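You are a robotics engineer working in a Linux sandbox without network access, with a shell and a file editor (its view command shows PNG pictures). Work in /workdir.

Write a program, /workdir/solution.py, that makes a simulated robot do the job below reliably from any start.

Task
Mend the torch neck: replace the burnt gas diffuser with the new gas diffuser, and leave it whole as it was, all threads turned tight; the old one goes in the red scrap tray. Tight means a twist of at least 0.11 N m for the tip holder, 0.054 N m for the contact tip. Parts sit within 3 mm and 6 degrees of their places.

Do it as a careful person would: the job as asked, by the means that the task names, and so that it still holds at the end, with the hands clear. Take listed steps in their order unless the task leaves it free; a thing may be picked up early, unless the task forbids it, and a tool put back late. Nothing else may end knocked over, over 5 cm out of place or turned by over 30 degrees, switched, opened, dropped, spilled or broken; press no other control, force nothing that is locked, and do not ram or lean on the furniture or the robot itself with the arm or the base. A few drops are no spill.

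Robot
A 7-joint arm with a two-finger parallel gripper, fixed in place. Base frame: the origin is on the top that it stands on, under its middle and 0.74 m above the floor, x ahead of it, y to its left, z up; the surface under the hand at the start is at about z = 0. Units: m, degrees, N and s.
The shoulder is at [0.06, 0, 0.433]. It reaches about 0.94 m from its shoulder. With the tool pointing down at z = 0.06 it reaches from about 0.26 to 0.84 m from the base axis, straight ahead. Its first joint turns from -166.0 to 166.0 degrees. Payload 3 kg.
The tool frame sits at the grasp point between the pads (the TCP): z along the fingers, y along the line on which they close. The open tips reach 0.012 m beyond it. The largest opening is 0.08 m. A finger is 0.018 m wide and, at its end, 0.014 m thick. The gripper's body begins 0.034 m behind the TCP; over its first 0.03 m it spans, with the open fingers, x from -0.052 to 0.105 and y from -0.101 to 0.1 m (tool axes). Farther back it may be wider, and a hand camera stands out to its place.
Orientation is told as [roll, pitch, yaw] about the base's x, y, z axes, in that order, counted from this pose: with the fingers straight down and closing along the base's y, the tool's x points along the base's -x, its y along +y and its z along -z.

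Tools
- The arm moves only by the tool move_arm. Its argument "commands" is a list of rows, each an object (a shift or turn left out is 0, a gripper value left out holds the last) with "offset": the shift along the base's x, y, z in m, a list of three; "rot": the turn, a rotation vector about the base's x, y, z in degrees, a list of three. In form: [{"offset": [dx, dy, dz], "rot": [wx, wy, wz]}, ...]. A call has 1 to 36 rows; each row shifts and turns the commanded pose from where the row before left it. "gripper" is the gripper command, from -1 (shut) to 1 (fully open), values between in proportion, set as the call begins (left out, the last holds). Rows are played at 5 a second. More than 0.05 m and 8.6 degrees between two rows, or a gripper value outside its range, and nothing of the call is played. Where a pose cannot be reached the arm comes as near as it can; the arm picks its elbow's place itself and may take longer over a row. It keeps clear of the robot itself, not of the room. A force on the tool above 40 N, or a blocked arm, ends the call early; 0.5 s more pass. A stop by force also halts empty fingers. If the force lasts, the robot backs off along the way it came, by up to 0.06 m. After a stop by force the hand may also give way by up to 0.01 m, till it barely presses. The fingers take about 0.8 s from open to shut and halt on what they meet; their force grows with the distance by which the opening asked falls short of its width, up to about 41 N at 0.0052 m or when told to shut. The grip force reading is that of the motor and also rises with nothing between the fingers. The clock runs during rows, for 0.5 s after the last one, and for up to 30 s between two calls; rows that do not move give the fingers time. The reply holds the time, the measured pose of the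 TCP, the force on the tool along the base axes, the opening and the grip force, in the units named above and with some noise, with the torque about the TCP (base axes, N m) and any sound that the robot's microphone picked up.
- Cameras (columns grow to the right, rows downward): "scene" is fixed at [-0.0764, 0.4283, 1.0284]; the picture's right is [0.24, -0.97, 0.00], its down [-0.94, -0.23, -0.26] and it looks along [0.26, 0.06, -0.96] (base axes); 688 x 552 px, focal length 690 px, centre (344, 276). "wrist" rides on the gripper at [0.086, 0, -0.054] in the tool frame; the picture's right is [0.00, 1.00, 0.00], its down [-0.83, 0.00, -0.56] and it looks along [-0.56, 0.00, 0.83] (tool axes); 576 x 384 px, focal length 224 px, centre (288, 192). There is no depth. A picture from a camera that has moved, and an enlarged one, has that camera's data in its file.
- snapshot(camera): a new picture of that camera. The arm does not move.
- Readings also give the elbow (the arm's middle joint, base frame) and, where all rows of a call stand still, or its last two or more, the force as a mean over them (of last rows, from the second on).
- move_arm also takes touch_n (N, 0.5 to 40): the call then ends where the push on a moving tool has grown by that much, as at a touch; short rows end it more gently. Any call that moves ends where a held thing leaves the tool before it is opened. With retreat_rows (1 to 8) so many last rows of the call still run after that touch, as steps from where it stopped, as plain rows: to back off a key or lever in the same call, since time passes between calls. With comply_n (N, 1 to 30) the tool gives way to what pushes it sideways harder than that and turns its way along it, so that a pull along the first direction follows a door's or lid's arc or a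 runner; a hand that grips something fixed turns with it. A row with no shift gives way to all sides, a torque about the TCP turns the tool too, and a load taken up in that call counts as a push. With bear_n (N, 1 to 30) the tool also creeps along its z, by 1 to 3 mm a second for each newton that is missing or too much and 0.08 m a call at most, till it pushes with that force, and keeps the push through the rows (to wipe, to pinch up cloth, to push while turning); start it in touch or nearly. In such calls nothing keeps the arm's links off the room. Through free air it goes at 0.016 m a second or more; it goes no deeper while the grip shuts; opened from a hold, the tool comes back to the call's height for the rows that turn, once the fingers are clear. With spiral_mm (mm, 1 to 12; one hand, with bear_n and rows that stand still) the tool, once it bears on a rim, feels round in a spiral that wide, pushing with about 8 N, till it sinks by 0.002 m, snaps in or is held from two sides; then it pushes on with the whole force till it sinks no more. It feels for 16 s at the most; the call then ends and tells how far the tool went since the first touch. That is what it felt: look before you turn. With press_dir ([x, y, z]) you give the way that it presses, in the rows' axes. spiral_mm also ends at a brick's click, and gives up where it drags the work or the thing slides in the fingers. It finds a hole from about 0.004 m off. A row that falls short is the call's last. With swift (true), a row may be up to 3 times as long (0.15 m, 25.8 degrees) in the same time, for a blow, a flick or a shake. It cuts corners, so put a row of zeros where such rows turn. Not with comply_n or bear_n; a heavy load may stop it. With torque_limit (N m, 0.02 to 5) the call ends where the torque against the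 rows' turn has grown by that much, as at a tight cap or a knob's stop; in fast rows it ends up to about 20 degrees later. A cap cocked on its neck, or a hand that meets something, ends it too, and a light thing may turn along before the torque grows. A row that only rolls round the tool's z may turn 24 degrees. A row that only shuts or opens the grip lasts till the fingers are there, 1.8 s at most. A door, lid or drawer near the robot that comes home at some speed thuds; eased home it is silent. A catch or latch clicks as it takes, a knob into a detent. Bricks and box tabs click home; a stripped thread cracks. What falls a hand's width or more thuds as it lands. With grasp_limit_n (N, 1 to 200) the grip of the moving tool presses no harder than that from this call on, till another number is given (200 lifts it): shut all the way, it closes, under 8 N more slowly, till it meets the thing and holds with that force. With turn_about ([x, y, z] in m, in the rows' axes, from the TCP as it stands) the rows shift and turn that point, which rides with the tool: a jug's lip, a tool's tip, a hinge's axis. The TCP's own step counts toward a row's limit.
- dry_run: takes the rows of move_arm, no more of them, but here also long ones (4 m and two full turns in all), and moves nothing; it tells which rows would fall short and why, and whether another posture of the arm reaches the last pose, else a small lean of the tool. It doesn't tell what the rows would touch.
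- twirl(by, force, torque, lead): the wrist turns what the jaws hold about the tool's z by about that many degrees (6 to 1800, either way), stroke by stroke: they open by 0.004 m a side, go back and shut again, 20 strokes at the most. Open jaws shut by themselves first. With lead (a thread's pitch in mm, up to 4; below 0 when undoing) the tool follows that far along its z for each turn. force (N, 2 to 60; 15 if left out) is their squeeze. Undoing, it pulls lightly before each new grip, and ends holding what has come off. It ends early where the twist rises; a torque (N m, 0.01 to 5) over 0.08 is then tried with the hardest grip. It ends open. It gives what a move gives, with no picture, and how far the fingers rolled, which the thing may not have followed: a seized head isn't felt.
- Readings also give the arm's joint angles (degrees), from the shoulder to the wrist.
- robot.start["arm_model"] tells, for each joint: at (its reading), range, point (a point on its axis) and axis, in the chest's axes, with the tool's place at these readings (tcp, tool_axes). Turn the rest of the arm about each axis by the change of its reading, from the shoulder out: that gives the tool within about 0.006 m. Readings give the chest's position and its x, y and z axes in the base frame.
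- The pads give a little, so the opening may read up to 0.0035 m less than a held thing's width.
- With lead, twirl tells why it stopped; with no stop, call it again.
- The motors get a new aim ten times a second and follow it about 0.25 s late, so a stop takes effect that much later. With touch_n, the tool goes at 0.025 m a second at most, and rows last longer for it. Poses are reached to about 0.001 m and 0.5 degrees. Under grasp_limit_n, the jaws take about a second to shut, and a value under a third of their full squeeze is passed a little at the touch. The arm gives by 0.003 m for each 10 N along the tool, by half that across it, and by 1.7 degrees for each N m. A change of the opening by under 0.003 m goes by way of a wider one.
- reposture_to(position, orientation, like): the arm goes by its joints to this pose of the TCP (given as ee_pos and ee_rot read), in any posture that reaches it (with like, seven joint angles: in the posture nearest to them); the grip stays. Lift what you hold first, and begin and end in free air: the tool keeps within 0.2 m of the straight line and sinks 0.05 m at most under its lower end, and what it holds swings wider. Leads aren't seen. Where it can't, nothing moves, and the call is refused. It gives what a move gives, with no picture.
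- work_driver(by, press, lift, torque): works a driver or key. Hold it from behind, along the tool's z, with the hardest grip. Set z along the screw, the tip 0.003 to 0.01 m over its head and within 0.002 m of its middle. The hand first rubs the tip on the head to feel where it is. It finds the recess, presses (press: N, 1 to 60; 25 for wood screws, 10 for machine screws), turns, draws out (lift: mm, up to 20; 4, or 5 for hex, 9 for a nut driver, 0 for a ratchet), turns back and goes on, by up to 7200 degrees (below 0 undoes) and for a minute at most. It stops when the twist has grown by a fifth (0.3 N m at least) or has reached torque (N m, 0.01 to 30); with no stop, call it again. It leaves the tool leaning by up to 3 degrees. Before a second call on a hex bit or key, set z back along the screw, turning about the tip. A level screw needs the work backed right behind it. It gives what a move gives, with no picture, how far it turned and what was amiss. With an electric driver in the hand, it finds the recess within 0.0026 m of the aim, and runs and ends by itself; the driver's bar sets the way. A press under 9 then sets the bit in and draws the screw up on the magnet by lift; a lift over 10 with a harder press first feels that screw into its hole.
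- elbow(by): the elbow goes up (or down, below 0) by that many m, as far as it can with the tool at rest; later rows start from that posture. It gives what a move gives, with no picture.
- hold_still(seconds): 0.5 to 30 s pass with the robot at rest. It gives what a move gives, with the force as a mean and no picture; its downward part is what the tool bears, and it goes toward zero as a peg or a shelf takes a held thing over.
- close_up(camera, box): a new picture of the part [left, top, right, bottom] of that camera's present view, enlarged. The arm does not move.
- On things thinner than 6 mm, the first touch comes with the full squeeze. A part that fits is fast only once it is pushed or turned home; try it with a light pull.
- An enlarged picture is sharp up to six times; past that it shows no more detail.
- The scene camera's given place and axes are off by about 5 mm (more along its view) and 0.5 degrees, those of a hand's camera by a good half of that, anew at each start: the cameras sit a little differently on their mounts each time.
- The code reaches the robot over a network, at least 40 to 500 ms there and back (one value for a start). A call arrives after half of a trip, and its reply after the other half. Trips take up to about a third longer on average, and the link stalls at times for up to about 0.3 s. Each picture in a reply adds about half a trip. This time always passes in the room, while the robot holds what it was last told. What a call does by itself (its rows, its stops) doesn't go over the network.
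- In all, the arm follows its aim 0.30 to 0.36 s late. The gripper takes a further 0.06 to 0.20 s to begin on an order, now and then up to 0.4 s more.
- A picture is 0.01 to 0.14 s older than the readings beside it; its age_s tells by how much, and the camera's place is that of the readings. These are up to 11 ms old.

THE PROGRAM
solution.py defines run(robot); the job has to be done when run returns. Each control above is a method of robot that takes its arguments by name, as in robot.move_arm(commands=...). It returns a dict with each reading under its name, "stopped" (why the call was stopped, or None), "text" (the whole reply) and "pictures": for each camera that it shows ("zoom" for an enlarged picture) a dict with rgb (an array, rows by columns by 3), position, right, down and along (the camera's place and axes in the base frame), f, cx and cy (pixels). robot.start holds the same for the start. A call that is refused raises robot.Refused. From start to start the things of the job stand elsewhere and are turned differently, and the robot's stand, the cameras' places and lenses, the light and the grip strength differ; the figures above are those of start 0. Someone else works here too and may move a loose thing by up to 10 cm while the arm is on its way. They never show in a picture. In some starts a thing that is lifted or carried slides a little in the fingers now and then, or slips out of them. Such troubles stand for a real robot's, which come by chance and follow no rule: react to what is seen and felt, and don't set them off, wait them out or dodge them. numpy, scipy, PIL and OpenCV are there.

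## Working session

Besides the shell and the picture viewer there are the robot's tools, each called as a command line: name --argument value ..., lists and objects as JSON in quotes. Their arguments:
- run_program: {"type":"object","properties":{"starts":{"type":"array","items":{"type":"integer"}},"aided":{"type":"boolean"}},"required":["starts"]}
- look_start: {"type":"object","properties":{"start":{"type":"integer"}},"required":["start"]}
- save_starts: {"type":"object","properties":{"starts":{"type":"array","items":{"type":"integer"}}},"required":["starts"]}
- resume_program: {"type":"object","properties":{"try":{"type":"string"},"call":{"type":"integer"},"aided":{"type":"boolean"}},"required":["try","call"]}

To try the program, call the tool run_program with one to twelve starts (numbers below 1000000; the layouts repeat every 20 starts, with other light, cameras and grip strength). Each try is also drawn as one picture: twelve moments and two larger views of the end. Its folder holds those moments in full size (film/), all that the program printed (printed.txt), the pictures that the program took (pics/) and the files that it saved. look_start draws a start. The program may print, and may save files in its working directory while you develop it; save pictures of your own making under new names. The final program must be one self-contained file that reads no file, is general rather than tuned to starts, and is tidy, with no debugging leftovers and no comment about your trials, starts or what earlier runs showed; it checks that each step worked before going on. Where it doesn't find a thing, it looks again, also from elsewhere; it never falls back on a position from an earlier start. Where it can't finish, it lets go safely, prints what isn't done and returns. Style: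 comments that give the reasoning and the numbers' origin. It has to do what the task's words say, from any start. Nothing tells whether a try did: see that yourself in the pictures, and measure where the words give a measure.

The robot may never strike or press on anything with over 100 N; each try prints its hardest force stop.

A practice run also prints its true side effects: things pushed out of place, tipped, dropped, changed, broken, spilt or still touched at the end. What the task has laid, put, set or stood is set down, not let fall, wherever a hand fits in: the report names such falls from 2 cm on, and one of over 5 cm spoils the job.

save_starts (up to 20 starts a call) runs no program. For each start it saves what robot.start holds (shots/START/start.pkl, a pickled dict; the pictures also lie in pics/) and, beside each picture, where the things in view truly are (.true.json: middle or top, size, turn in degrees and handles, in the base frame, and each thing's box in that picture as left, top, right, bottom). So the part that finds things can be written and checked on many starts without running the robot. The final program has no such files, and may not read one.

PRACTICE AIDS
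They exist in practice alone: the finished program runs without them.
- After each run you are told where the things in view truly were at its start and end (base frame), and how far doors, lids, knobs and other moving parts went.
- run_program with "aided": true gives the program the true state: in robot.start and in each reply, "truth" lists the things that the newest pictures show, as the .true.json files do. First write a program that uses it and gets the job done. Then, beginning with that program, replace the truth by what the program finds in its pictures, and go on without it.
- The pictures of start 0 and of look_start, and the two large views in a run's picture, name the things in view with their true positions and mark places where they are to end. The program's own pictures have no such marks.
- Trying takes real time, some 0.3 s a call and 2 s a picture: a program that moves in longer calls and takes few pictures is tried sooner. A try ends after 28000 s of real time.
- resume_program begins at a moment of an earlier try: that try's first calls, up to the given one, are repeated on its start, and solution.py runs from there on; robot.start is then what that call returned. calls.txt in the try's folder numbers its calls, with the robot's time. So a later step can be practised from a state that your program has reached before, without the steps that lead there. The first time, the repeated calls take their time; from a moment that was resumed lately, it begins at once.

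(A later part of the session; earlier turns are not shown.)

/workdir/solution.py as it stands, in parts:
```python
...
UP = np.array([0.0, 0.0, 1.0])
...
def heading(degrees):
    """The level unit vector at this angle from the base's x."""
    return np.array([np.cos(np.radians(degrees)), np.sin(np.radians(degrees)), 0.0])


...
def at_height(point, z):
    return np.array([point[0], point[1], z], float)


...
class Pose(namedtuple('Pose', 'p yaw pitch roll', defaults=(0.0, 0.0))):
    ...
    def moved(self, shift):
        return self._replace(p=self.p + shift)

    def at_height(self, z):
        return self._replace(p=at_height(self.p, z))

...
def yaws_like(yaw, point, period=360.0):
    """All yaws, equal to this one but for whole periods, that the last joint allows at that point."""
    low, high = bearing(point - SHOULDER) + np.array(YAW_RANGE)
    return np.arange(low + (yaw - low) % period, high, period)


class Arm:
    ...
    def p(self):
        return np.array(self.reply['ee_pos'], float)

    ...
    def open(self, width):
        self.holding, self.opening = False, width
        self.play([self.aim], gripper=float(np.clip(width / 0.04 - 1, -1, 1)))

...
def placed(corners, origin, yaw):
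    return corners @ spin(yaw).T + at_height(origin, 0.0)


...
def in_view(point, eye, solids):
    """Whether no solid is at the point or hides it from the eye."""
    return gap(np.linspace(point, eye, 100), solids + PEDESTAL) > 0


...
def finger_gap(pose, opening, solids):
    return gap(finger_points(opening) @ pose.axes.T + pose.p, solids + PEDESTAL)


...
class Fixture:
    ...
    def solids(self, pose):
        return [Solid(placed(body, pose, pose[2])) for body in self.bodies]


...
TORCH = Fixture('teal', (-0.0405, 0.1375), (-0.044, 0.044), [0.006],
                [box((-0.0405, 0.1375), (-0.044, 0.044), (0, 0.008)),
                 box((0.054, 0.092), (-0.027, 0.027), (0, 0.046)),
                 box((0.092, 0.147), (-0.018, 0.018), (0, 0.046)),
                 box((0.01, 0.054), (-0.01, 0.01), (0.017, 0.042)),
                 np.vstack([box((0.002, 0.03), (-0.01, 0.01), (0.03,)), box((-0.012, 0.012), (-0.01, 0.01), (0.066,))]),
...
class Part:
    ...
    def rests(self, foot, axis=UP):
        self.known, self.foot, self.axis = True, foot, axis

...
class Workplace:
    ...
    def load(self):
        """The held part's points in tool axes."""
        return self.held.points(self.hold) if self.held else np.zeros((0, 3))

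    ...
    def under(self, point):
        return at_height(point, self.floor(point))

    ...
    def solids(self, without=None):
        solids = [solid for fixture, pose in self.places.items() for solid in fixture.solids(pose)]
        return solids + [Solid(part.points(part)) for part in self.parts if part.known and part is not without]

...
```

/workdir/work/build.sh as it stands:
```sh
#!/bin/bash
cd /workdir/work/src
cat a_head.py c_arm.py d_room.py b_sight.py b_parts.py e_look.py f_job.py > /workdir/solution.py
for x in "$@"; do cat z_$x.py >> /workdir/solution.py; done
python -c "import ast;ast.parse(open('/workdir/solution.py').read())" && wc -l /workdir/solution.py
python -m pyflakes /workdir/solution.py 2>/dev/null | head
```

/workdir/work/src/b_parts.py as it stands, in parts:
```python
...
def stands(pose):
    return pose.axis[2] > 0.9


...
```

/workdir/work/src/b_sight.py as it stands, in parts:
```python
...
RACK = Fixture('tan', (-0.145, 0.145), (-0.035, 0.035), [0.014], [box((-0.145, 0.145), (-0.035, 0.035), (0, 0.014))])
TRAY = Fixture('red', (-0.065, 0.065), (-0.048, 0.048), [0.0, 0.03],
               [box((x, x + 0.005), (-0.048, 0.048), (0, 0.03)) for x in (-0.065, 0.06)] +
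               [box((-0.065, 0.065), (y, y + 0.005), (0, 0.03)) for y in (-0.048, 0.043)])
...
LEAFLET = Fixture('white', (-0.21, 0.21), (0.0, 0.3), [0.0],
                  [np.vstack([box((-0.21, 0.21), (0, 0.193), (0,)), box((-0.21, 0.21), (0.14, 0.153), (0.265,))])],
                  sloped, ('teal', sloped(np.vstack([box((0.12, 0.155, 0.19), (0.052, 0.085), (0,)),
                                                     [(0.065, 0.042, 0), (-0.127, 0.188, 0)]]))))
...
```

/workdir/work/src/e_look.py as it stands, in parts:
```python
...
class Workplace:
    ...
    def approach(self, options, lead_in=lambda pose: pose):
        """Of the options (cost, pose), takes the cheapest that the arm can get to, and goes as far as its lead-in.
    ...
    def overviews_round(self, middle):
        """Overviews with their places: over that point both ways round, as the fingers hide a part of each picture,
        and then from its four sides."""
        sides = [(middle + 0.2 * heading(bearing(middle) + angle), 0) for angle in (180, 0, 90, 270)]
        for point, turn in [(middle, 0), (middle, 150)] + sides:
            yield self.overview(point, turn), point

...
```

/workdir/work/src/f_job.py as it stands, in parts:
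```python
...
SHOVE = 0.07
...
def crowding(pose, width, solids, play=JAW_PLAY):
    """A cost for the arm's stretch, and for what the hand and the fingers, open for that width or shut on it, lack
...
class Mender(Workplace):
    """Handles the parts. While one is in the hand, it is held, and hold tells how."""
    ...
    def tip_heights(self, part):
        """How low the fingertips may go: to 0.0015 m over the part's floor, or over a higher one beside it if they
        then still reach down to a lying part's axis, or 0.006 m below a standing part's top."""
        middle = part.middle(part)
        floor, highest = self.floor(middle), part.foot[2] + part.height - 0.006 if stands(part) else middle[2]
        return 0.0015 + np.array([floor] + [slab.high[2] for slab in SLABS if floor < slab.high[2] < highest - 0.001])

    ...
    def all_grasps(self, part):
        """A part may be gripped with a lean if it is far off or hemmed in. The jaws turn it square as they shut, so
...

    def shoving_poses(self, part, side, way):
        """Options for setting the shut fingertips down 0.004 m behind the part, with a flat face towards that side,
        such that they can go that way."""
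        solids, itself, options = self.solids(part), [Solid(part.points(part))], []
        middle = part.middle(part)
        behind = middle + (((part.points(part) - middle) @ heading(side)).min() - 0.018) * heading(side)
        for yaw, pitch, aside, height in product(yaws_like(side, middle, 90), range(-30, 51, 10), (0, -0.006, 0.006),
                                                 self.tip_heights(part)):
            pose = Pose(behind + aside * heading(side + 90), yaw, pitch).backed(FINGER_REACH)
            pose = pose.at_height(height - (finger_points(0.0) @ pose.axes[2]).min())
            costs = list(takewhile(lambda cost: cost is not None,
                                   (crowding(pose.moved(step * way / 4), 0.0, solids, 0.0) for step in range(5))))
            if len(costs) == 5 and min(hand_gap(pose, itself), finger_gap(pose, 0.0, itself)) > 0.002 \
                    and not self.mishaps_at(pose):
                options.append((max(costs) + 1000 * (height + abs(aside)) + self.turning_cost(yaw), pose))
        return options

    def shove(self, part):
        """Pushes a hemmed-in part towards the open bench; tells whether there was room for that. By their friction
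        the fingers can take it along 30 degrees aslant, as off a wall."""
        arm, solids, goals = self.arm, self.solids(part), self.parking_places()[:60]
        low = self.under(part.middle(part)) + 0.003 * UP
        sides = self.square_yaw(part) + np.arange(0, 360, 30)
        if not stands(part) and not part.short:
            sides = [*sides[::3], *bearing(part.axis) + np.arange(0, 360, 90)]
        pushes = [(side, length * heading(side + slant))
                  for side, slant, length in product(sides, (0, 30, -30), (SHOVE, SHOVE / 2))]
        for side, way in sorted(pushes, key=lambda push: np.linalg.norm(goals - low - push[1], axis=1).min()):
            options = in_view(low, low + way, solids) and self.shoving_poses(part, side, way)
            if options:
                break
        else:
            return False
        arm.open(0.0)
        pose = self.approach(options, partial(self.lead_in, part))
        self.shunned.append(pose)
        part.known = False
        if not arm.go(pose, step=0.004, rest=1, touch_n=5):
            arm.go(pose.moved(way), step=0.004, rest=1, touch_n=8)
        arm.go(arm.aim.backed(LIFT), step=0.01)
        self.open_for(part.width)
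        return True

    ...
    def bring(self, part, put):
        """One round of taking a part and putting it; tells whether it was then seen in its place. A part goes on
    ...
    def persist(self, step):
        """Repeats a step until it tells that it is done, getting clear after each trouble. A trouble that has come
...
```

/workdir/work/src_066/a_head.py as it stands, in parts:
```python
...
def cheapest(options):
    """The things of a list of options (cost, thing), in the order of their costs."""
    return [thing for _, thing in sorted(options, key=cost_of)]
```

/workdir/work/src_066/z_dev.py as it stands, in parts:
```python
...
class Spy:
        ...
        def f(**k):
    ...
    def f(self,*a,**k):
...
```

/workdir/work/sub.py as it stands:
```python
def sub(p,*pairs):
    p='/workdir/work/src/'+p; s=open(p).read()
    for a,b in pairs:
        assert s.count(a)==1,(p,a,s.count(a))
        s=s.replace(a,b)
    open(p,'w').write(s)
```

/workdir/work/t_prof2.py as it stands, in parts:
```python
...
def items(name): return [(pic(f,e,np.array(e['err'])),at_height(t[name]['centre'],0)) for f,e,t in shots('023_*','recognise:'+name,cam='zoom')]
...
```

run_program --starts '[0,2,3,5,7,8,10,13,14,17,18,19]' --aided true

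```text
start 0: the program ran to its end; ended at 426 s after 320 calls; force stops 0; side effects: torch nozzle on the floor; picture: runs/073_start0/film.png
truly, at the start (base frame, m): new gas diffuser middle [0.211, 0.432, 0.022], turned -36.0 degrees; contact tip middle [0.19, 0.55, 0.161], turned -90.0 degrees; gas nozzle middle [0.19, 0.55, 0.133], turned -90.0 degrees; red scrap tray top [0.075, 0.715, 0.004], turned -106.0 degrees
truly, at the end (base frame, m): new gas diffuser middle [0.211, 0.432, 0.022], turned -36.0 degrees; spatter ring middle [0.19, 0.55, 0.121], turned -90.0 degrees; tip holder middle [0.19, 0.55, 0.138], turned -90.0 degrees; contact tip middle [0.19, 0.55, 0.161], turned -90.0 degrees; burnt gas diffuser middle [0.19, 0.55, 0.108], turned -90.0 degrees; red scrap tray top [0.075, 0.715, 0.004], turned -106.0 degrees; leaflet middle [0.498, 0.609, 0.133], turned -70.0 degrees
Trying again: it slipped out of the fingers.
Cannot take the nozzle off: the nozzle is not to be got back.
Not done: take the nozzle off; unscrew the tip holder; take the spatter ring off; scrap the burnt diffuser; put the new diffuser on; put the spatter ring on; screw the tip holder tight; tighten the contact tip; push the nozzle on.

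start 2: the program ran to its end; ended at 642 s after 526 calls; force stops 0; side effects: none; picture: runs/073_start2/film.png
truly, at the start (base frame, m): new gas diffuser middle [0.817, 0.187, 0.022], turned -7.0 degrees; gas nozzle middle [0.55, 0.19, 0.133], turned 0.0 degrees; red scrap tray top [0.38, 0.278, 0.004], turned 39.0 degrees
truly, at the end (base frame, m): new gas diffuser middle [0.817, 0.187, 0.022], turned -7.0 degrees; spatter ring middle [0.544, 0.209, 0.013], turned -15.0 degrees; tip holder middle [0.69, 0.09, 0.013], turned -141.0 degrees; contact tip middle [0.69, 0.09, 0.036], turned -141.0 degrees; gas nozzle middle [0.549, 0.03, 0.049], turned -42.0 degrees; burnt gas diffuser middle [0.55, 0.189, 0.108], turned -1.0 degrees; red scrap tray top [0.38, 0.278, 0.004], turned 39.0 degrees
Trying again: it slipped out of the fingers.
Trying again: it slipped out of the fingers.
Trying again: the hand cannot get up.
Trying again: the hand cannot get up.
Trying again: there is no way to grip the spatter ring.
Trying again: there is no way to grip the spatter ring.
Cannot take the spatter ring off: the spatter ring is not to be got back.
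Not done: take the spatter ring off; scrap the burnt diffuser; put the new diffuser on; put the spatter ring on; screw the tip holder tight; tighten the contact tip; push the nozzle on.

start 3: the program ran to its end; ended at 750 s after 486 calls; force stops 0; side effects: none; picture: runs/073_start3/film.png
truly, at the start (base frame, m): new gas diffuser middle [0.26, 0.357, 0.008], turned -111.0 degrees; contact tip middle [0.19, 0.45, 0.161], turned -90.0 degrees; gas nozzle middle [0.19, 0.45, 0.133], turned -90.0 degrees; red scrap tray top [0.249, 0.681, 0.004], turned -55.0 degrees
truly, at the end (base frame, m): contact tip middle [0.19, 0.45, 0.161], turned 78.0 degrees; gas nozzle middle [0.19, 0.45, 0.133], turned -90.0 degrees; burnt gas diffuser middle [0.251, 0.678, 0.012], turned -91.0 degrees; red scrap tray top [0.249, 0.681, 0.004], turned -55.0 degrees
Trying again: it slipped out of the fingers.
Trying again: the new diffuser is not where it was.
Trying again: it slipped out of the fingers.
Trying again: it slipped out of the fingers.
The torch is mended and the burnt diffuser is scrapped.

start 5: the program ran to its end; ended at 739 s after 432 calls; force stops 1, the hardest at 40 N; side effects: none; picture: runs/073_start5/film.png
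truly, at the start (base frame, m): new gas diffuser middle [0.347, 0.147, 0.008], turned -20.0 degrees; contact tip middle [0.24, 0.4, 0.161], turned -90.0 degrees; gas nozzle middle [0.24, 0.4, 0.133], turned -90.0 degrees; red scrap tray top [0.15, 0.565, 0.004], turned -119.0 degrees; scrap tray middle [0.15, 0.565, 0.015], turned -119.0 degrees
truly, at the end (base frame, m): contact tip middle [0.24, 0.4, 0.161], turned -53.0 degrees; gas nozzle middle [0.24, 0.4, 0.133], turned -90.0 degrees; burnt gas diffuser middle [0.154, 0.567, 0.012], turned -110.0 degrees; red scrap tray top [0.15, 0.565, 0.004], turned -119.0 degrees; leaflet middle [0.462, 0.542, 0.133], turned -90.0 degrees
Trying again: it slipped out of the fingers.
Trying again: it slipped out of the fingers.
The torch is mended and the burnt diffuser is scrapped.

start 7: the program ran to its end; ended at 1091 s after 657 calls; force stops 1, the hardest at 40 N; side effects: none; picture: runs/073_start7/film.png
truly, at the start (base frame, m): new gas diffuser middle [0.311, 0.308, 0.008], turned -133.0 degrees; contact tip middle [0.24, 0.5, 0.161], turned -90.0 degrees; gas nozzle middle [0.24, 0.5, 0.133], turned -90.0 degrees; red scrap tray top [0.198, 0.765, 0.004], turned -73.0 degrees; leaflet middle [0.459, 0.561, 0.133], turned -96.0 degrees
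truly, at the end (base frame, m): contact tip middle [0.24, 0.5, 0.161], turned 168.0 degrees; gas nozzle middle [0.24, 0.5, 0.133], turned -95.0 degrees; burnt gas diffuser middle [0.2, 0.765, 0.012], turned -89.0 degrees; red scrap tray top [0.198, 0.765, 0.004], turned -73.0 degrees; leaflet middle [0.459, 0.561, 0.133], turned -96.0 degrees
Trying again: it slipped out of the fingers.
Trying again: the tip holder is not where it was.
Trying again: the tip holder is not where it was.
Trying again: the tip holder is not where it was.
Trying again: it slipped out of the fingers.
Trying again: it slipped out of the fingers.
The torch is mended and the burnt diffuser is scrapped.

start 8: the program ran to its end; ended at 709 s after 381 calls; force stops 0; side effects: none; picture: runs/073_start8/film.png
truly, at the start (base frame, m): new gas diffuser middle [0.0, 0.455, 0.008], turned 132.0 degrees; contact tip middle [0.09, 0.55, 0.161], turned -90.0 degrees; gas nozzle middle [0.09, 0.55, 0.133], turned -90.0 degrees; red scrap tray top [-0.007, 0.809, 0.004], turned -73.0 degrees
truly, at the end (base frame, m): contact tip middle [0.09, 0.55, 0.161], turned -132.0 degrees; gas nozzle middle [0.09, 0.551, 0.133], turned -117.0 degrees; burnt gas diffuser middle [-0.003, 0.805, 0.012], turned 10.0 degrees; red scrap tray top [-0.007, 0.809, 0.004], turned -73.0 degrees; leaflet middle [0.361, 0.5, 0.133], turned -108.0 degrees
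Trying again: it slipped out of the fingers.
Trying again: it slipped out of the fingers.
The torch is mended and the burnt diffuser is scrapped.

start 10: the program ran to its end; ended at 656 s after 403 calls; force stops 0; side effects: none; picture: runs/073_start10/film.png
truly, at the start (base frame, m): new gas diffuser middle [0.804, 0.232, 0.022], turned -51.0 degrees; gas nozzle middle [0.5, 0.24, 0.133], turned 0.0 degrees; red scrap tray top [0.24, 0.282, 0.004], turned -13.0 degrees
truly, at the end (base frame, m): contact tip middle [0.5, 0.24, 0.161], turned -156.0 degrees; gas nozzle middle [0.5, 0.241, 0.133], turned 126.0 degrees; burnt gas diffuser middle [0.24, 0.279, 0.012], turned 18.0 degrees; red scrap tray top [0.24, 0.282, 0.004], turned -13.0 degrees; leaflet middle [0.567, 0.482, 0.133], turned -7.0 degrees
Trying again: it slipped out of the fingers.
Trying again: it slipped out of the fingers.
Trying again: the new diffuser is not where it was.
The torch is mended and the burnt diffuser is scrapped.

start 13: the program ran to its end; ended at 633 s after 375 calls; force stops 0; side effects: none; picture: runs/073_start13/film.png
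truly, at the start (base frame, m): new gas diffuser middle [0.321, 0.309, 0.008], turned 162.0 degrees; contact tip middle [0.55, 0.21, 0.161], turned 180.0 degrees; gas nozzle middle [0.55, 0.21, 0.133], turned 180.0 degrees; red scrap tray top [0.809, 0.308, 0.004], turned -159.0 degrees
truly, at the end (base frame, m): contact tip middle [0.55, 0.21, 0.161], turned 141.0 degrees; gas nozzle middle [0.55, 0.21, 0.133], turned 175.0 degrees; burnt gas diffuser middle [0.806, 0.309, 0.012], turned 121.0 degrees; red scrap tray top [0.81, 0.308, 0.004], turned -159.0 degrees
Trying again: it slipped out of the fingers.
Trying again: it slipped out of the fingers.
Trying again: it slipped out of the fingers.
The torch is mended and the burnt diffuser is scrapped.

start 14: the program ran to its end; ended at 705 s after 429 calls; force stops 0; side effects: none; picture: runs/073_start14/film.png
truly, at the start (base frame, m): new gas diffuser middle [0.287, 0.358, 0.008], turned -121.0 degrees; contact tip middle [0.19, 0.55, 0.161], turned -90.0 degrees; gas nozzle middle [0.19, 0.55, 0.133], turned -90.0 degrees; red scrap tray top [0.196, 0.803, 0.004], turned -69.0 degrees
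truly, at the end (base frame, m): contact tip middle [0.19, 0.55, 0.161], turned 171.0 degrees; gas nozzle middle [0.19, 0.55, 0.133], turned -90.0 degrees; burnt gas diffuser middle [0.197, 0.816, 0.012], turned -27.0 degrees; red scrap tray top [0.196, 0.803, 0.004], turned -69.0 degrees; leaflet middle [0.44, 0.578, 0.133], turned -85.0 degrees
Trying again: it slipped out of the fingers.
Trying again: it slipped out of the fingers.
Trying again: it slipped out of the fingers.
The torch is mended and the burnt diffuser is scrapped.

start 17: the program ran to its end; ended at 727 s after 376 calls; force stops 0; side effects: none; picture: runs/073_start17/film.png
truly, at the start (base frame, m): new gas diffuser middle [0.26, 0.272, 0.022], turned -49.0 degrees; contact tip middle [0.24, 0.4, 0.161], turned -90.0 degrees; gas nozzle middle [0.24, 0.4, 0.133], turned -90.0 degrees; red scrap tray top [0.286, 0.679, 0.004], turned -51.0 degrees
truly, at the end (base frame, m): contact tip middle [0.24, 0.4, 0.161], turned 124.0 degrees; gas nozzle middle [0.24, 0.4, 0.133], turned -86.0 degrees; burnt gas diffuser middle [0.285, 0.679, 0.012], turned -86.0 degrees; red scrap tray top [0.286, 0.679, 0.004], turned -51.0 degrees
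Trying again: it slipped out of the fingers.
Trying again: it slipped out of the fingers.
The torch is mended and the burnt diffuser is scrapped.

start 18: the program ran to its end; ended at 623 s after 370 calls; force stops 0; side effects: none; picture: runs/073_start18/film.png
truly, at the start (base frame, m): new gas diffuser middle [0.41, 0.231, 0.022], turned 0.0 degrees; contact tip middle [0.55, 0.21, 0.161], turned 180.0 degrees; gas nozzle middle [0.55, 0.21, 0.133], turned 180.0 degrees; red scrap tray top [0.815, 0.226, 0.004], turned 143.0 degrees; leaflet middle [0.548, -0.053, 0.133], turned -163.0 degrees
truly, at the end (base frame, m): new gas diffuser middle [0.554, 0.226, 0.016], turned 179.0 degrees; spatter ring middle [0.492, 0.109, 0.005], turned 38.0 degrees; tip holder middle [0.392, 0.39, 0.013], turned 58.0 degrees; contact tip middle [0.392, 0.39, 0.036], turned 58.0 degrees; gas nozzle middle [0.554, 0.369, 0.049], turned -62.0 degrees; burnt gas diffuser middle [0.814, 0.225, 0.012], turned 133.0 degrees; red scrap tray top [0.815, 0.226, 0.004], turned 143.0 degrees
Trying again: it slipped out of the fingers.
Trying again: it slipped out of the fingers.
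Trying again: there is no way to grip the new diffuser.
Trying again: there is no way to grip the new diffuser.
Trying again: there is no way to grip the new diffuser.
Trying again: there is no way to grip the new diffuser.
Cannot put the new diffuser on: there is no way to grip the new diffuser.
Not done: put the new diffuser on; put the spatter ring on; screw the tip holder tight; tighten the contact tip; push the nozzle on.

start 19: the program ran to its end; ended at 782 s after 504 calls; force stops 0; side effects: none; picture: runs/073_start19/film.png
truly, at the start (base frame, m): new gas diffuser middle [0.41, 0.17, 0.008], turned 40.0 degrees; contact tip middle [0.452, 0.325, 0.161], turned -135.0 degrees; gas nozzle middle [0.452, 0.325, 0.133], turned -135.0 degrees; red scrap tray top [0.608, 0.54, 0.004], turned -127.0 degrees; leaflet middle [0.59, 0.079, 0.133], turned -146.0 degrees
truly, at the end (base frame, m): contact tip middle [0.452, 0.325, 0.161], turned 136.0 degrees; gas nozzle middle [0.453, 0.326, 0.133], turned -140.0 degrees; burnt gas diffuser middle [0.611, 0.54, 0.012], turned -94.0 degrees; red scrap tray top [0.609, 0.54, 0.004], turned -127.0 degrees
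Trying again: it slipped out of the fingers.
Trying again: it slipped out of the fingers.
Trying again: the tip holder has slid in the fingers.
Trying again: it slipped out of the fingers.
Trying again: it slipped out of the fingers.
Trying again: the nozzle has slid in the fingers.
The torch is mended and the burnt diffuser is scrapped.
```

```bash
cd /workdir/work && cp -r src src_073 && cat > e10.py <<'E'
from sub import sub
sub('f_job.py',
('''    def shoving_poses(self, part, side, way):
        """Options for setting the shut fingertips down 0.004 m behind the part, with a flat face towards that side,
        such that they can go that way."""
''','''    def shoving_poses(self, part, side, way, opening):
        """Options for setting the fingertips down 0.004 m behind the part, with a flat face towards that side,
        such that they can go that way."""
'''),
("@ heading(side)).min() - 0.018) * heading(side)","@ heading(side)).min() - 0.018 - opening / 2) * heading(side)"),
('''        for yaw, pitch, aside, height in product(yaws_like(side, middle, 90), range(-30, 51, 10), (0, -0.006, 0.006),
                                                 self.tip_heights(part)):
''','''        for yaw, pitch, aside, height in product(yaws_like(side + 90, middle, 180 if opening else 90),
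                                                 range(-30, 51, 10), (0, -0.006, 0.006), self.tip_heights(part)):
'''),
("(crowding(pose.moved(step * way / 4), 0.0, solids, 0.0) for","(crowding(pose.moved(step * way / 4), opening, solids, 0.0) for"),
("finger_gap(pose, 0.0, itself))","finger_gap(pose, opening, itself))"),
('''        the fingers can take it along 30 degrees aslant, as off a wall."""
''','''        the fingers can take it along 30 degrees aslant, as off a wall. Close to the torch's stem, the middle of the
        hand is too bulky: there it pushes wide open, with the back of one finger."""
'''),
('''        for side, way in sorted(pushes, key=lambda push: np.linalg.norm(goals - low - push[1], axis=1).min()):
            options = in_view(low, low + way, solids) and self.shoving_poses(part, side, way)
''','''        pushes.sort(key=lambda push: np.linalg.norm(goals - low - push[1], axis=1).min())
        for opening, (side, way) in product((0.0, 0.08), pushes):
            options = in_view(low, low + way, solids) and self.shoving_poses(part, side, way, opening)
'''),
("        arm.open(0.0)\n","        arm.open(opening)\n"))
E
python e10.py; ./build.sh; cat > t_dead.py <<'E'
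import sys,pickle,time; sys.path.insert(0,'/workdir')
from solution import *
from multiprocessing import Pool
class R: start=pickle.load(open('/workdir/shots/13/start.pkl','rb'))
def one(a):
    T,x,y=a
    J=Mender(R); J.places[TORCH]=np.array(T); p=J.ring
    J.burnt.rests(at_height(J.torch,.1))
    p.rests(placed(np.array([[x,y,.008]]),T,T[2])[0])
    if J.all_grasps(p): return 'g'
    low=J.under(p.foot)+.003*UP; S=J.solids(p)
    for op in (0.,.08):
        for side,slant,L in product(T[2]+np.arange(0,360,30),(0,30,-30),(SHOVE,SHOVE/2)):
            way=L*heading(side+slant)
            if in_view(low,low+way,S) and J.shoving_poses(p,side,way,op): return 'o' if op else 's'
    return '#'
xs=np.arange(-.024,.031,.006); ys=np.arange(-.024,.025,.008)
with Pool() as P:
    for T in ([.55,.19,180.],[.19,.45,90.]):
        r=P.map(one,[(T,x,y) for y in ys for x in xs]); print(T)
        for i,y in enumerate(ys): print(f'{y:6.3f}',' '.join(r[i*len(xs):(i+1)*len(xs)]))
E
nproc; time OMP_NUM_THREADS=1 python t_dead.py; cd /workdir; grep -B14 -A3 "cannot get up" runs/073_start2/trace.txt | sed -E 's/([SL][0-3]?[0-9] )+//g' | cut -c1-250 | head -50
```

```text
1797 /workdir/solution.py
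2
[0.55, 0.19, 180.0]
-0.024 g g g s s s s s g s
-0.016 g s s s s s s s s s
-0.008 s s s s o o o o o #
 0.000 s s s o o o o # # #
 0.008 s s s s o o o o o o
 0.016 g s s s s s s s s s
 0.024 g g g s s s s s s s
[0.19, 0.45, 90.0]
-0.024 g g g s s s s s g s
-0.016 g s s s s s s s s s
-0.008 s s s o o o o o o #
 0.000 s s s o o o o # # #
 0.008 s s s o o o o o o o
 0.016 g s s s s s s s s s
 0.024 g g g s s s s s g s
   MOVED spatter ring [0.55, 0.19, 0.121] [0.562, 0.21, 0.013] 0 287.9
     seen spatter ring False [0.5738 0.2625 0.1851]  err None 0.44 0.44 ([0.562, 0.21, 0.013], 0)
     seen spatter ring True [0.5611 0.208  0.008 ]  err [-0.9 -2.  -0.5] S76 tw80 b188? L41 L43 L40 L49 tw42 b261? L45 L41 L47 L41 L52 tw44 b253? L44 L44 L48 L44 L44 S74 tw77 b166? L45 L50 tw37 b261? L46 tw42 b229? L46 tw43 b243? L50 tw46 b72? L47 L4
[234 t=332.8 pic97] shove:spatter ring
    ! 239 move_arm {'touch_n': 8} 361.7 [0.5876, 0.2197, 0.0231] [-0.3, 40.4, -1.0] F [-0.1, 0.4, 1.2] Tz -0.02 w 0.0 stopped in row 6: the force on the tool changed by as much as was aske  []
[241 t=365.1 pic97] search:spatter ring
     seen spatter ring True [0.5604 0.2083 0.008 ]  err [-1.6 -1.7 -0.5] S71 tw82 b154? L42 L46 tw52 b261?? L63 tw57 b261? L56 tw60 b251?? L54 tw46 b56 L41 L48 tw45 b226? L43 L47 tw60 b261?? L55 tw58 b261?? L61 tw54 b260? L54 tw49 b54 L46 tw46 b210? 
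[311 t=402.5 pic161] shove:spatter ring
[318 t=430.7 pic161] search:spatter ring
     seen spatter ring True [0.5345 0.2136 0.008 ]  err [-1.5 -1.4 -0.5] S80 L43 tw83 b173 
[322 t=434.3 pic163] shove:spatter ring
    ! 327 move_arm {'touch_n': 8} 447.9 [0.547, 0.2316, 0.024] [-0.1, 49.8, 28.8] F [-0.5, -0.8, 0.1] Tz 0.0 w 0.0 stopped in row 7: the force on the tool changed by as much as was aske  []
[329 t=451.3 pic163] search:spatter ring
[329 t=451.3 pic163] straighten
   TROUBLE in straighten the hand cannot get up []
   TROUBLE in search the hand cannot get up []
[332 t=455.6 pic163] search:spatter ring
     seen spatter ring True [0.5305 0.2151 0.008 ]  err [-1.5  0.1 -0.5] S79 L41 tw85 b168? L41 L40 L62 tw55 b261? L64 tw55 b259? L40 L46 tw48 b218? L44 L41 L48 tw49 b261? L63 tw55 b260? L41 L44 L40 L45 tw48 b231? L55 S78 L45 tw84 b163? L40 L49 tw53 
[378 t=476.8 pic205] shove:spatter ring
[385 t=508.1 pic205] search:spatter ring
     seen spatter ring True [0.5418 0.2093 0.008 ]  err [-2.2 -0.7 -0.5] S79 tw84 b181? L42 L46 tw48 b261? L60 tw53 b261? L55 tw60 b261?? L46 tw50 b233?? S80 tw84 b175? L45 L45 tw48 b261? L46 tw55 b261?? L59 tw49 b238? L47 tw28 b250? L46 tw50 b261?? 
[430 t=530.5 pic246] shove:spatter ring
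[437 t=563.9 pic246] search:spatter ring
[437 t=563.9 pic246] straighten
   TROUBLE in straighten the hand cannot get up []
   TROUBLE in search the hand cannot get up []
[440 t=568.4 pic246] search:spatter ring
     seen spatter ring True [0.543  0.2073 0.008 ]  err [-1.  -1.7 -0.5] L41 L44 S73 L40 tw77 b155? L62 tw55 b261? L41 L65 tw56 b259? L40 L45 tw43 b217? L41 L48 tw52 b259?? L64 tw56 b260? L41 L42 L45 L45 L44 L49 S75 L44 tw77 b175 
[467 t=589.9 pic269] shove:spatter ring
real	1m3.186s
user	2m2.336s
sys	0m0.154s
```

```bash
cd /workdir/work && cat > e11.py <<'E'
from sub import sub
sub('f_job.py',
('''        pushes.sort(key=lambda push: np.linalg.norm(goals - low - push[1], axis=1).min())
        for opening, (side, way) in product((0.0, 0.08), pushes):
            options = in_view(low, low + way, solids) and self.shoving_poses(part, side, way, opening)
            if options:
                break
        else:
            return False
        arm.open(opening)
        pose = self.approach(options, partial(self.lead_in, part))
''','''        for side, way in sorted(pushes, key=lambda push: np.linalg.norm(goals - low - push[1], axis=1).min()):
            options = {opening: self.shoving_poses(part, side, way, opening) for opening in (0.0, 0.08)
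                       if in_view(low, low + way, solids)}
            if any(options.values()):
                break
        else:
            return False
        arm.open(cheapest([(cost, opening) for opening in options for cost, _ in options[opening]])[0])
        pose = self.approach(options[arm.opening], partial(self.lead_in, part))
'''))
E
python e11.py
for s in 2 18; do grep -n "FORCED\|search:\|shove" /workdir/runs/073_start$s/trace.txt | cut -c1-90 | sed -n 1,16p; grep -n hold_still /workdir/runs/073_start$s/calls.txt; done
python - <<'E'
import json
S={}
for s,name in ((2,'spatter ring'),(18,'new diffuser')):
    L=json.load(open(f'/workdir/runs/073_start{s}/log.json')); l=L[-1]
    S[s]=dict(err=l['err'],places=l['places'],parts={k:v for k,v in l['parts'].items() if k!=name},name=name)
open('/workdir/work/src/z_resume.py','w').write(f'''

STATES={S!r}
def run(robot):
    spy=Spy(robot); st=STATES[WHICH]
    spy.start=dict(robot.start); spy.start['pictures']=robot.snapshot(camera='wrist')['pictures']
    J=Mender(spy); J.camera_error=np.array(st['err'])
    J.places={{f:np.array(st['places'][f.colour]) for f in (TORCH,TRAY,RACK,LEAFLET)}}
    for p in J.parts:
        if p.name in st['parts']: p.rests(*map(np.array,st['parts'][p.name]))
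        else: p.foot=J.torch; part=p
    J.arm.open(.03)
    for picture,_ in islice(J.overviews_round(J.torch),2): J.overviews.append((picture,J.arm.axes))
    try: J.persist(lambda: J.bring(part,J.park) and stands(part)); print('recovered')
    except Failure as f: print('LOST',f)
WHICH=2
''')
E
./build.sh dev resume
```

```text
7:[26 t=39.3 pic10] search:new diffuser
17:[50 t=79.0 pic16] search:nozzle
46:   FORCED DROP ('spatter ring', 'park') [0.5739, 0.2625, 0.2001]
49:[156 t=285.3 pic29] search:spatter ring
53:[234 t=332.8 pic97] shove:spatter ring
55:[241 t=365.1 pic97] search:spatter ring
57:[311 t=402.5 pic161] shove:spatter ring
58:[318 t=430.7 pic161] search:spatter ring
60:[322 t=434.3 pic163] shove:spatter ring
62:[329 t=451.3 pic163] search:spatter ring
66:[332 t=455.6 pic163] search:spatter ring
68:[378 t=476.8 pic205] shove:spatter ring
69:[385 t=508.1 pic205] search:spatter ring
71:[430 t=530.5 pic246] shove:spatter ring
72:[437 t=563.9 pic246] search:spatter ring
76:[440 t=568.4 pic246] search:spatter ring
48:48 76.7 s hold_still
156:156 283.0 s hold_still
7:[26 t=44.7 pic10] search:new diffuser
14:   FORCED DROP ('nozzle', 'park') [0.5502, 0.33, 0.2955]
18:[86 t=127.0 pic52] search:nozzle
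56:   FORCED DROP ('new diffuser', 'thread_on') [0.5192, 0.2177, 0.1941]
60:[234 t=451.1 pic78] search:new diffuser
63:[298 t=512.8 pic132] shove:new diffuser
64:[299 t=524.6 pic132] search:new diffuser
66:[326 t=552.5 pic155] shove:new diffuser
67:[327 t=561.5 pic155] search:new diffuser
69:[354 t=589.3 pic178] shove:new diffuser
70:[355 t=597.7 pic178] search:new diffuser
72:[359 t=601.0 pic180] shove:new diffuser
73:[360 t=609.0 pic180] search:new diffuser
75:[364 t=612.4 pic182] shove:new diffuser
88:88 127.0 s hold_still
236:236 448.3 s hold_still
1916 /workdir/solution.py
```

resume_program --try "073_start2" --call 158 --aided true

```text
start 2: the program ran to its end; ended at 691 s after 442 calls; force stops 0; side effects: none; picture: runs/074_start2/film.png
truly, at the start (base frame, m): new gas diffuser middle [0.817, 0.187, 0.022], turned -7.0 degrees; gas nozzle middle [0.55, 0.19, 0.133], turned 0.0 degrees; red scrap tray top [0.38, 0.278, 0.004], turned 39.0 degrees
truly, at the end (base frame, m): new gas diffuser middle [0.817, 0.187, 0.022], turned -7.0 degrees; spatter ring middle [0.59, 0.31, 0.005], turned -9.0 degrees; tip holder middle [0.69, 0.09, 0.013], turned -141.0 degrees; contact tip middle [0.69, 0.09, 0.036], turned -141.0 degrees; gas nozzle middle [0.549, 0.03, 0.049], turned -42.0 degrees; burnt gas diffuser middle [0.55, 0.189, 0.108], turned -1.0 degrees; red scrap tray top [0.38, 0.278, 0.004], turned 39.0 degrees; leaflet middle [0.558, 0.486, 0.133], turned 1.0 degrees; scrap tray middle [0.38, 0.278, 0.015], turned 39.0 degrees
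Trying again: there is no way to grip the spatter ring.
Trying again: it slipped out of the fingers.
recovered
```

```bash
cd /workdir/work && sed -i 's/^WHICH=2/WHICH=18/' src/z_resume.py && ./build.sh dev resume
```

```text
1916 /workdir/solution.py
```

resume_program --try "073_start18" --call 238 --aided true

```text
start 18: the program ran to its end; ended at 621 s after 111 calls; force stops 0; side effects: none; picture: runs/075_start18/film.png
truly, at the start (base frame, m): new gas diffuser middle [0.41, 0.231, 0.022], turned 0.0 degrees; contact tip middle [0.55, 0.21, 0.161], turned 180.0 degrees; gas nozzle middle [0.55, 0.21, 0.133], turned 180.0 degrees; red scrap tray top [0.815, 0.226, 0.004], turned 143.0 degrees; leaflet middle [0.548, -0.053, 0.133], turned -163.0 degrees
truly, at the end (base frame, m): new gas diffuser middle [0.596, 0.229, 0.016], turned 132.0 degrees; spatter ring middle [0.492, 0.109, 0.005], turned 38.0 degrees; tip holder middle [0.392, 0.39, 0.013], turned 58.0 degrees; contact tip middle [0.392, 0.39, 0.036], turned 58.0 degrees; gas nozzle middle [0.554, 0.369, 0.049], turned -62.0 degrees; burnt gas diffuser middle [0.814, 0.225, 0.012], turned 133.0 degrees; red scrap tray top [0.815, 0.226, 0.004], turned 143.0 degrees; scrap tray middle [0.815, 0.226, 0.015], turned 143.0 degrees; leaflet middle [0.548, -0.053, 0.133], turned -163.0 degrees
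Trying again: there is no way to grip the new diffuser.
Trying again: there is no way to grip the new diffuser.
Trying again: there is no way to grip the new diffuser.
Trying again: there is no way to grip the new diffuser.
LOST there is no way to grip the new diffuser
```

```bash
cd /workdir; for r in 074_start2 075_start18; do echo == $r; grep -v elbow runs/$r/trace.txt | sed -E 's/([SL][0-4]?[0-9] )+//g' | cut -c1-190 | head -40; done
```

```text
== 074_start2
[7 t=295.9 pic2] search:spatter ring
     seen spatter ring True [0.8891 0.2328 0.0095] [-0.0213 -0.9998  0.    ] err [327.   18.3  -3.5] tw56 b261?? L66 tw54 b260? L56 tw61 b261?? S60 tw65 b140? L51 tw65 b261?? L64 tw58 b254? 
[76 t=329.8 pic65] shove:spatter ring
[77 t=344.4 pic65] search:spatter ring
     seen spatter ring True [0.5621 0.2089 0.008 ]  err [ 0.1 -1.1 -0.5] tw57 b261?? L54 tw56 b258? tw45 b247? L53 tw54 b261? tw56 b257?? tw45 b242? tw51 b261?? tw46 b261? L50 tw56 b255?? L5
[129 t=372.7 pic110] shove:spatter ring
    ! 134 move_arm {'touch_n': 8} 395.0 [0.4982, 0.2238, 0.0244] [0.0, 40.3, 89.1] F [0.3, -0.3, -0.1] Tz 0.0 w 0.0803 stopped in row 4: the force on the tool changed by as much as was aske 
[136 t=398.6 pic110] search:spatter ring
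     seen spatter ring True [0.5599 0.2092 0.008 ]  err [-2.1 -0.8 -0.5] S77 tw85 b193? tw51 b261?? L61 tw56 b260? L57 tw61 b261?? L50 tw57 b261?? L60 tw53 b238? L57 tw58 b261? tw58 b261?? L
[209 t=437.2 pic176] shove:spatter ring
[216 t=471.3 pic176] search:spatter ring
     seen spatter ring True [0.572 0.203 0.008]  err [-2.  -1.  -0.5] S75 tw84 b197? L50 tw51 b261? L62 tw55 b260? L56 tw61 b250?? L51 L51 tw60 b261?? tw59 b261?? L52 tw56 b261?? L51 tw55 b2
[288 t=512.3 pic242] shove:spatter ring
[295 t=546.2 pic242] search:spatter ring
     seen spatter ring True [0.5724 0.2015 0.008 ]  err [-1.6 -2.5 -0.5] S67 tw81 b168? tw52 b261? L65 tw58 b259? L51 tw61 b261?? tw45 b217? L50 tw53 b261?? L50 tw61 b243?? L61 tw55 b259? tw
[365 t=583.8 pic306] take_from_bench:spatter ring
     seen spatter ring True [0.573  0.2039 0.008 ]  err [-1.  -0.1 -0.5] S80 tw61 b203 
     grip [0.5731, 0.2061, 0.024] [0.1, 49.8, 89.0]
[376 t=612.9 pic308] park:spatter ring
   SLID spatter ring [-182.7    8.2   25.4] tilt 0 w 0.0 616.0
    ! 378 move_arm {} 616.0 [0.5785, 0.2298, 0.172] [-0.2, 49.6, 87.9] F [0.2, -1.1, 0.3] Tz -0.02 w 0.0 stopped in row 11: the held thing left the tool; the commanded pose is thud []
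   TROUBLE in park it slipped out of the fingers []
[382 t=623.3 pic308] search:spatter ring
     seen spatter ring False [0.5785 0.2278 0.1561]  err None 0.45 0.38 ([0.574, 0.327, 0.005], 0)
     seen spatter ring True [0.5734 0.3248 0.    ]  err [-0.6 -2.2 -0.5] L53 L60 tw50 b261? tw51 b261?? L51 tw52 b261? L50 tw49 b260? L53 S70 tw64 b133 
[421 t=656.1 pic337] take_from_bench:spatter ring
     seen spatter ring True [0.5738 0.326  0.    ]  err [-0.2 -1.  -0.5] S66 L52 tw47 b136 tw46 b133 
     grip [0.5751, 0.3252, 0.014] [-0.1, -0.1, 119.0]
[432 t=675.6 pic339] park:spatter ring
     hold 0.54 slide 0.4 swing -0
    ! 437 move_arm {'touch_n': 3} 686.2 [0.591, 0.3081, 0.014] [-0.1, -0.1, 118.9] F [0.8, 0.1, 2.1] Tz 0.02 w 0.0176 stopped in row 26: the force on the tool changed by as much as was ask  
     seen spatter ring True [0.5895 0.3086 0.    ]  err [-0.5 -1.4 -0.5] S67 L56 tw44 b154 tw52 b145 
== 075_start18
[7 t=463.2 pic2] search:new diffuser
     seen new diffuser True [0.5551 0.2236 0.008 ]  err [ 1.1 -2.4  0. ] S66 L62 tw51 b254? L54 tw60 b256?? L63 tw57 b257? tw55 b53?? tw45 b248? S65 L55 tw67 b260?? L51 tw54 b227? L54 tw54 b
[65 t=517.8 pic54] shove:new diffuser
[73 t=545.9 pic54] search:new diffuser
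     seen new diffuser True [0.5773 0.2368 0.008 ]  err [ 1.3 -0.2  0. ] S86 tw66 b257 tw33 b256 ([0.576, 0.237, 0.016], 180)
[79 t=552.8 pic56] shove:new diffuser
   MOVED new gas diffuser [0.576, 0.237, 0.016] [0.597, 0.229, 0.016] 180 572.4
[86 t=576.2 pic56] search:new diffuser
     seen new diffuser True [0.5974 0.2288 0.008 ]  err [ 1.4 -0.2  0. ] S85 L57 tw64 b260 tw39 b226 ([0.596, 0.229, 0.016], 180)
[90 t=580.2 pic58] shove:new diffuser
[91 t=586.9 pic58] search:new diffuser
     seen new diffuser True [0.5976 0.2289 0.008 ]  err [ 1.6 -0.1  0. ] S84 L62 tw59 b257 tw38 b185 ([0.596, 0.229, 0.016], 180)
[95 t=589.6 pic60] shove:new diffuser
[96 t=596.1 pic60] search:new diffuser
     seen new diffuser True [0.5973 0.229  0.008 ]  err [1.3 0.  0. ] S81 L61 tw62 b260 tw44 b223 ([0.596, 0.229, 0.016], 180)
[100 t=598.7 pic62] shove:new diffuser
[101 t=605.5 pic62] search:new diffuser
     seen new diffuser True [0.597  0.2288 0.008 ]  err [ 1.  -0.2  0. ] S84 L63 tw63 b258 tw39 b188 ([0.596, 0.229, 0.016], 180)
[105 t=608.7 pic64] shove:new diffuser
[106 t=615.5 pic64] search:new diffuser
     seen new diffuser True [0.5972 0.229  0.008 ]  err [ 1.2 -0.   0. ] S84 L64 tw62 b258 tw41 b184 ([0.596, 0.229, 0.016], 180)
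[110 t=618.7 pic66] shove:new diffuser
```

```bash
cd /workdir/work && diff src_073/f_job.py src/f_job.py; for f in src/*.py; do cmp $f src_073/$(basename $f); done; cat build.sh; wc -l src/*
```

```text
176,177c176,177
<     def shoving_poses(self, part, side, way):
<         """Options for setting the shut fingertips down 0.004 m behind the part, with a flat face towards that side,
---
>     def shoving_poses(self, part, side, way, opening):
>         """Options for setting the fingertips down 0.004 m behind the part, with a flat face towards that side,
181,183c181,183
<         behind = middle + (((part.points(part) - middle) @ heading(side)).min() - 0.018) * heading(side)
<         for yaw, pitch, aside, height in product(yaws_like(side, middle, 90), range(-30, 51, 10), (0, -0.006, 0.006),
<                                                  self.tip_heights(part)):
---
>         behind = middle + (((part.points(part) - middle) @ heading(side)).min() - 0.018 - opening / 2) * heading(side)
>         for yaw, pitch, aside, height in product(yaws_like(side + 90, middle, 180 if opening else 90),
>                                                  range(-30, 51, 10), (0, -0.006, 0.006), self.tip_heights(part)):
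187,188c187,188
<                                    (crowding(pose.moved(step * way / 4), 0.0, solids, 0.0) for step in range(5))))
<             if len(costs) == 5 and min(hand_gap(pose, itself), finger_gap(pose, 0.0, itself)) > 0.002 \
---
>                                    (crowding(pose.moved(step * way / 4), opening, solids, 0.0) for step in range(5))))
>             if len(costs) == 5 and min(hand_gap(pose, itself), finger_gap(pose, opening, itself)) > 0.002 \
195c195,196
<         the fingers can take it along 30 degrees aslant, as off a wall."""
---
>         the fingers can take it along 30 degrees aslant, as off a wall. Close to the torch's stem, the middle of the
>         hand is too bulky: there it pushes wide open, with the back of one finger."""
204,205c205,207
<             options = in_view(low, low + way, solids) and self.shoving_poses(part, side, way)
<             if options:
---
>             options = {opening: self.shoving_poses(part, side, way, opening) for opening in (0.0, 0.08)
>                        if in_view(low, low + way, solids)}
>             if any(options.values()):
209,210c211,212
<         arm.open(0.0)
<         pose = self.approach(options, partial(self.lead_in, part))
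---
>         arm.open(cheapest([(cost, opening) for opening in options for cost, _ in options[opening]])[0])
>         pose = self.approach(options[arm.opening], partial(self.lead_in, part))
src/f_job.py src_073/f_job.py differ: byte 9544, line 176
#!/bin/bash
cd /workdir/work/src
cat a_head.py c_arm.py d_room.py b_sight.py b_parts.py e_look.py f_job.py > /workdir/solution.py
for x in "$@"; do cat z_$x.py >> /workdir/solution.py; done
python -c "import ast;ast.parse(open('/workdir/solution.py').read())" && wc -l /workdir/solution.py
python -m pyflakes /workdir/solution.py 2>/dev/null | head
    79 src/a_head.py
   237 src/b_parts.py
   203 src/b_sight.py
   230 src/c_arm.py
   120 src/d_room.py
   354 src/e_look.py
   574 src/f_job.py
    23 src/z_above.py
    21 src/z_beside.py
    26 src/z_clamp.py
   103 src/z_dev.py
     9 src/z_drops.py
    14 src/z_ends.py
    23 src/z_nozzle.py
    36 src/z_probe.py
    27 src/z_probe_old.py
    16 src/z_resume.py
    92 src/z_survey.py
    42 src/z_torture.py
    24 src/z_wedge.py
  2253 totalcmp: src_073/z_resume.py: No such file or directory
```

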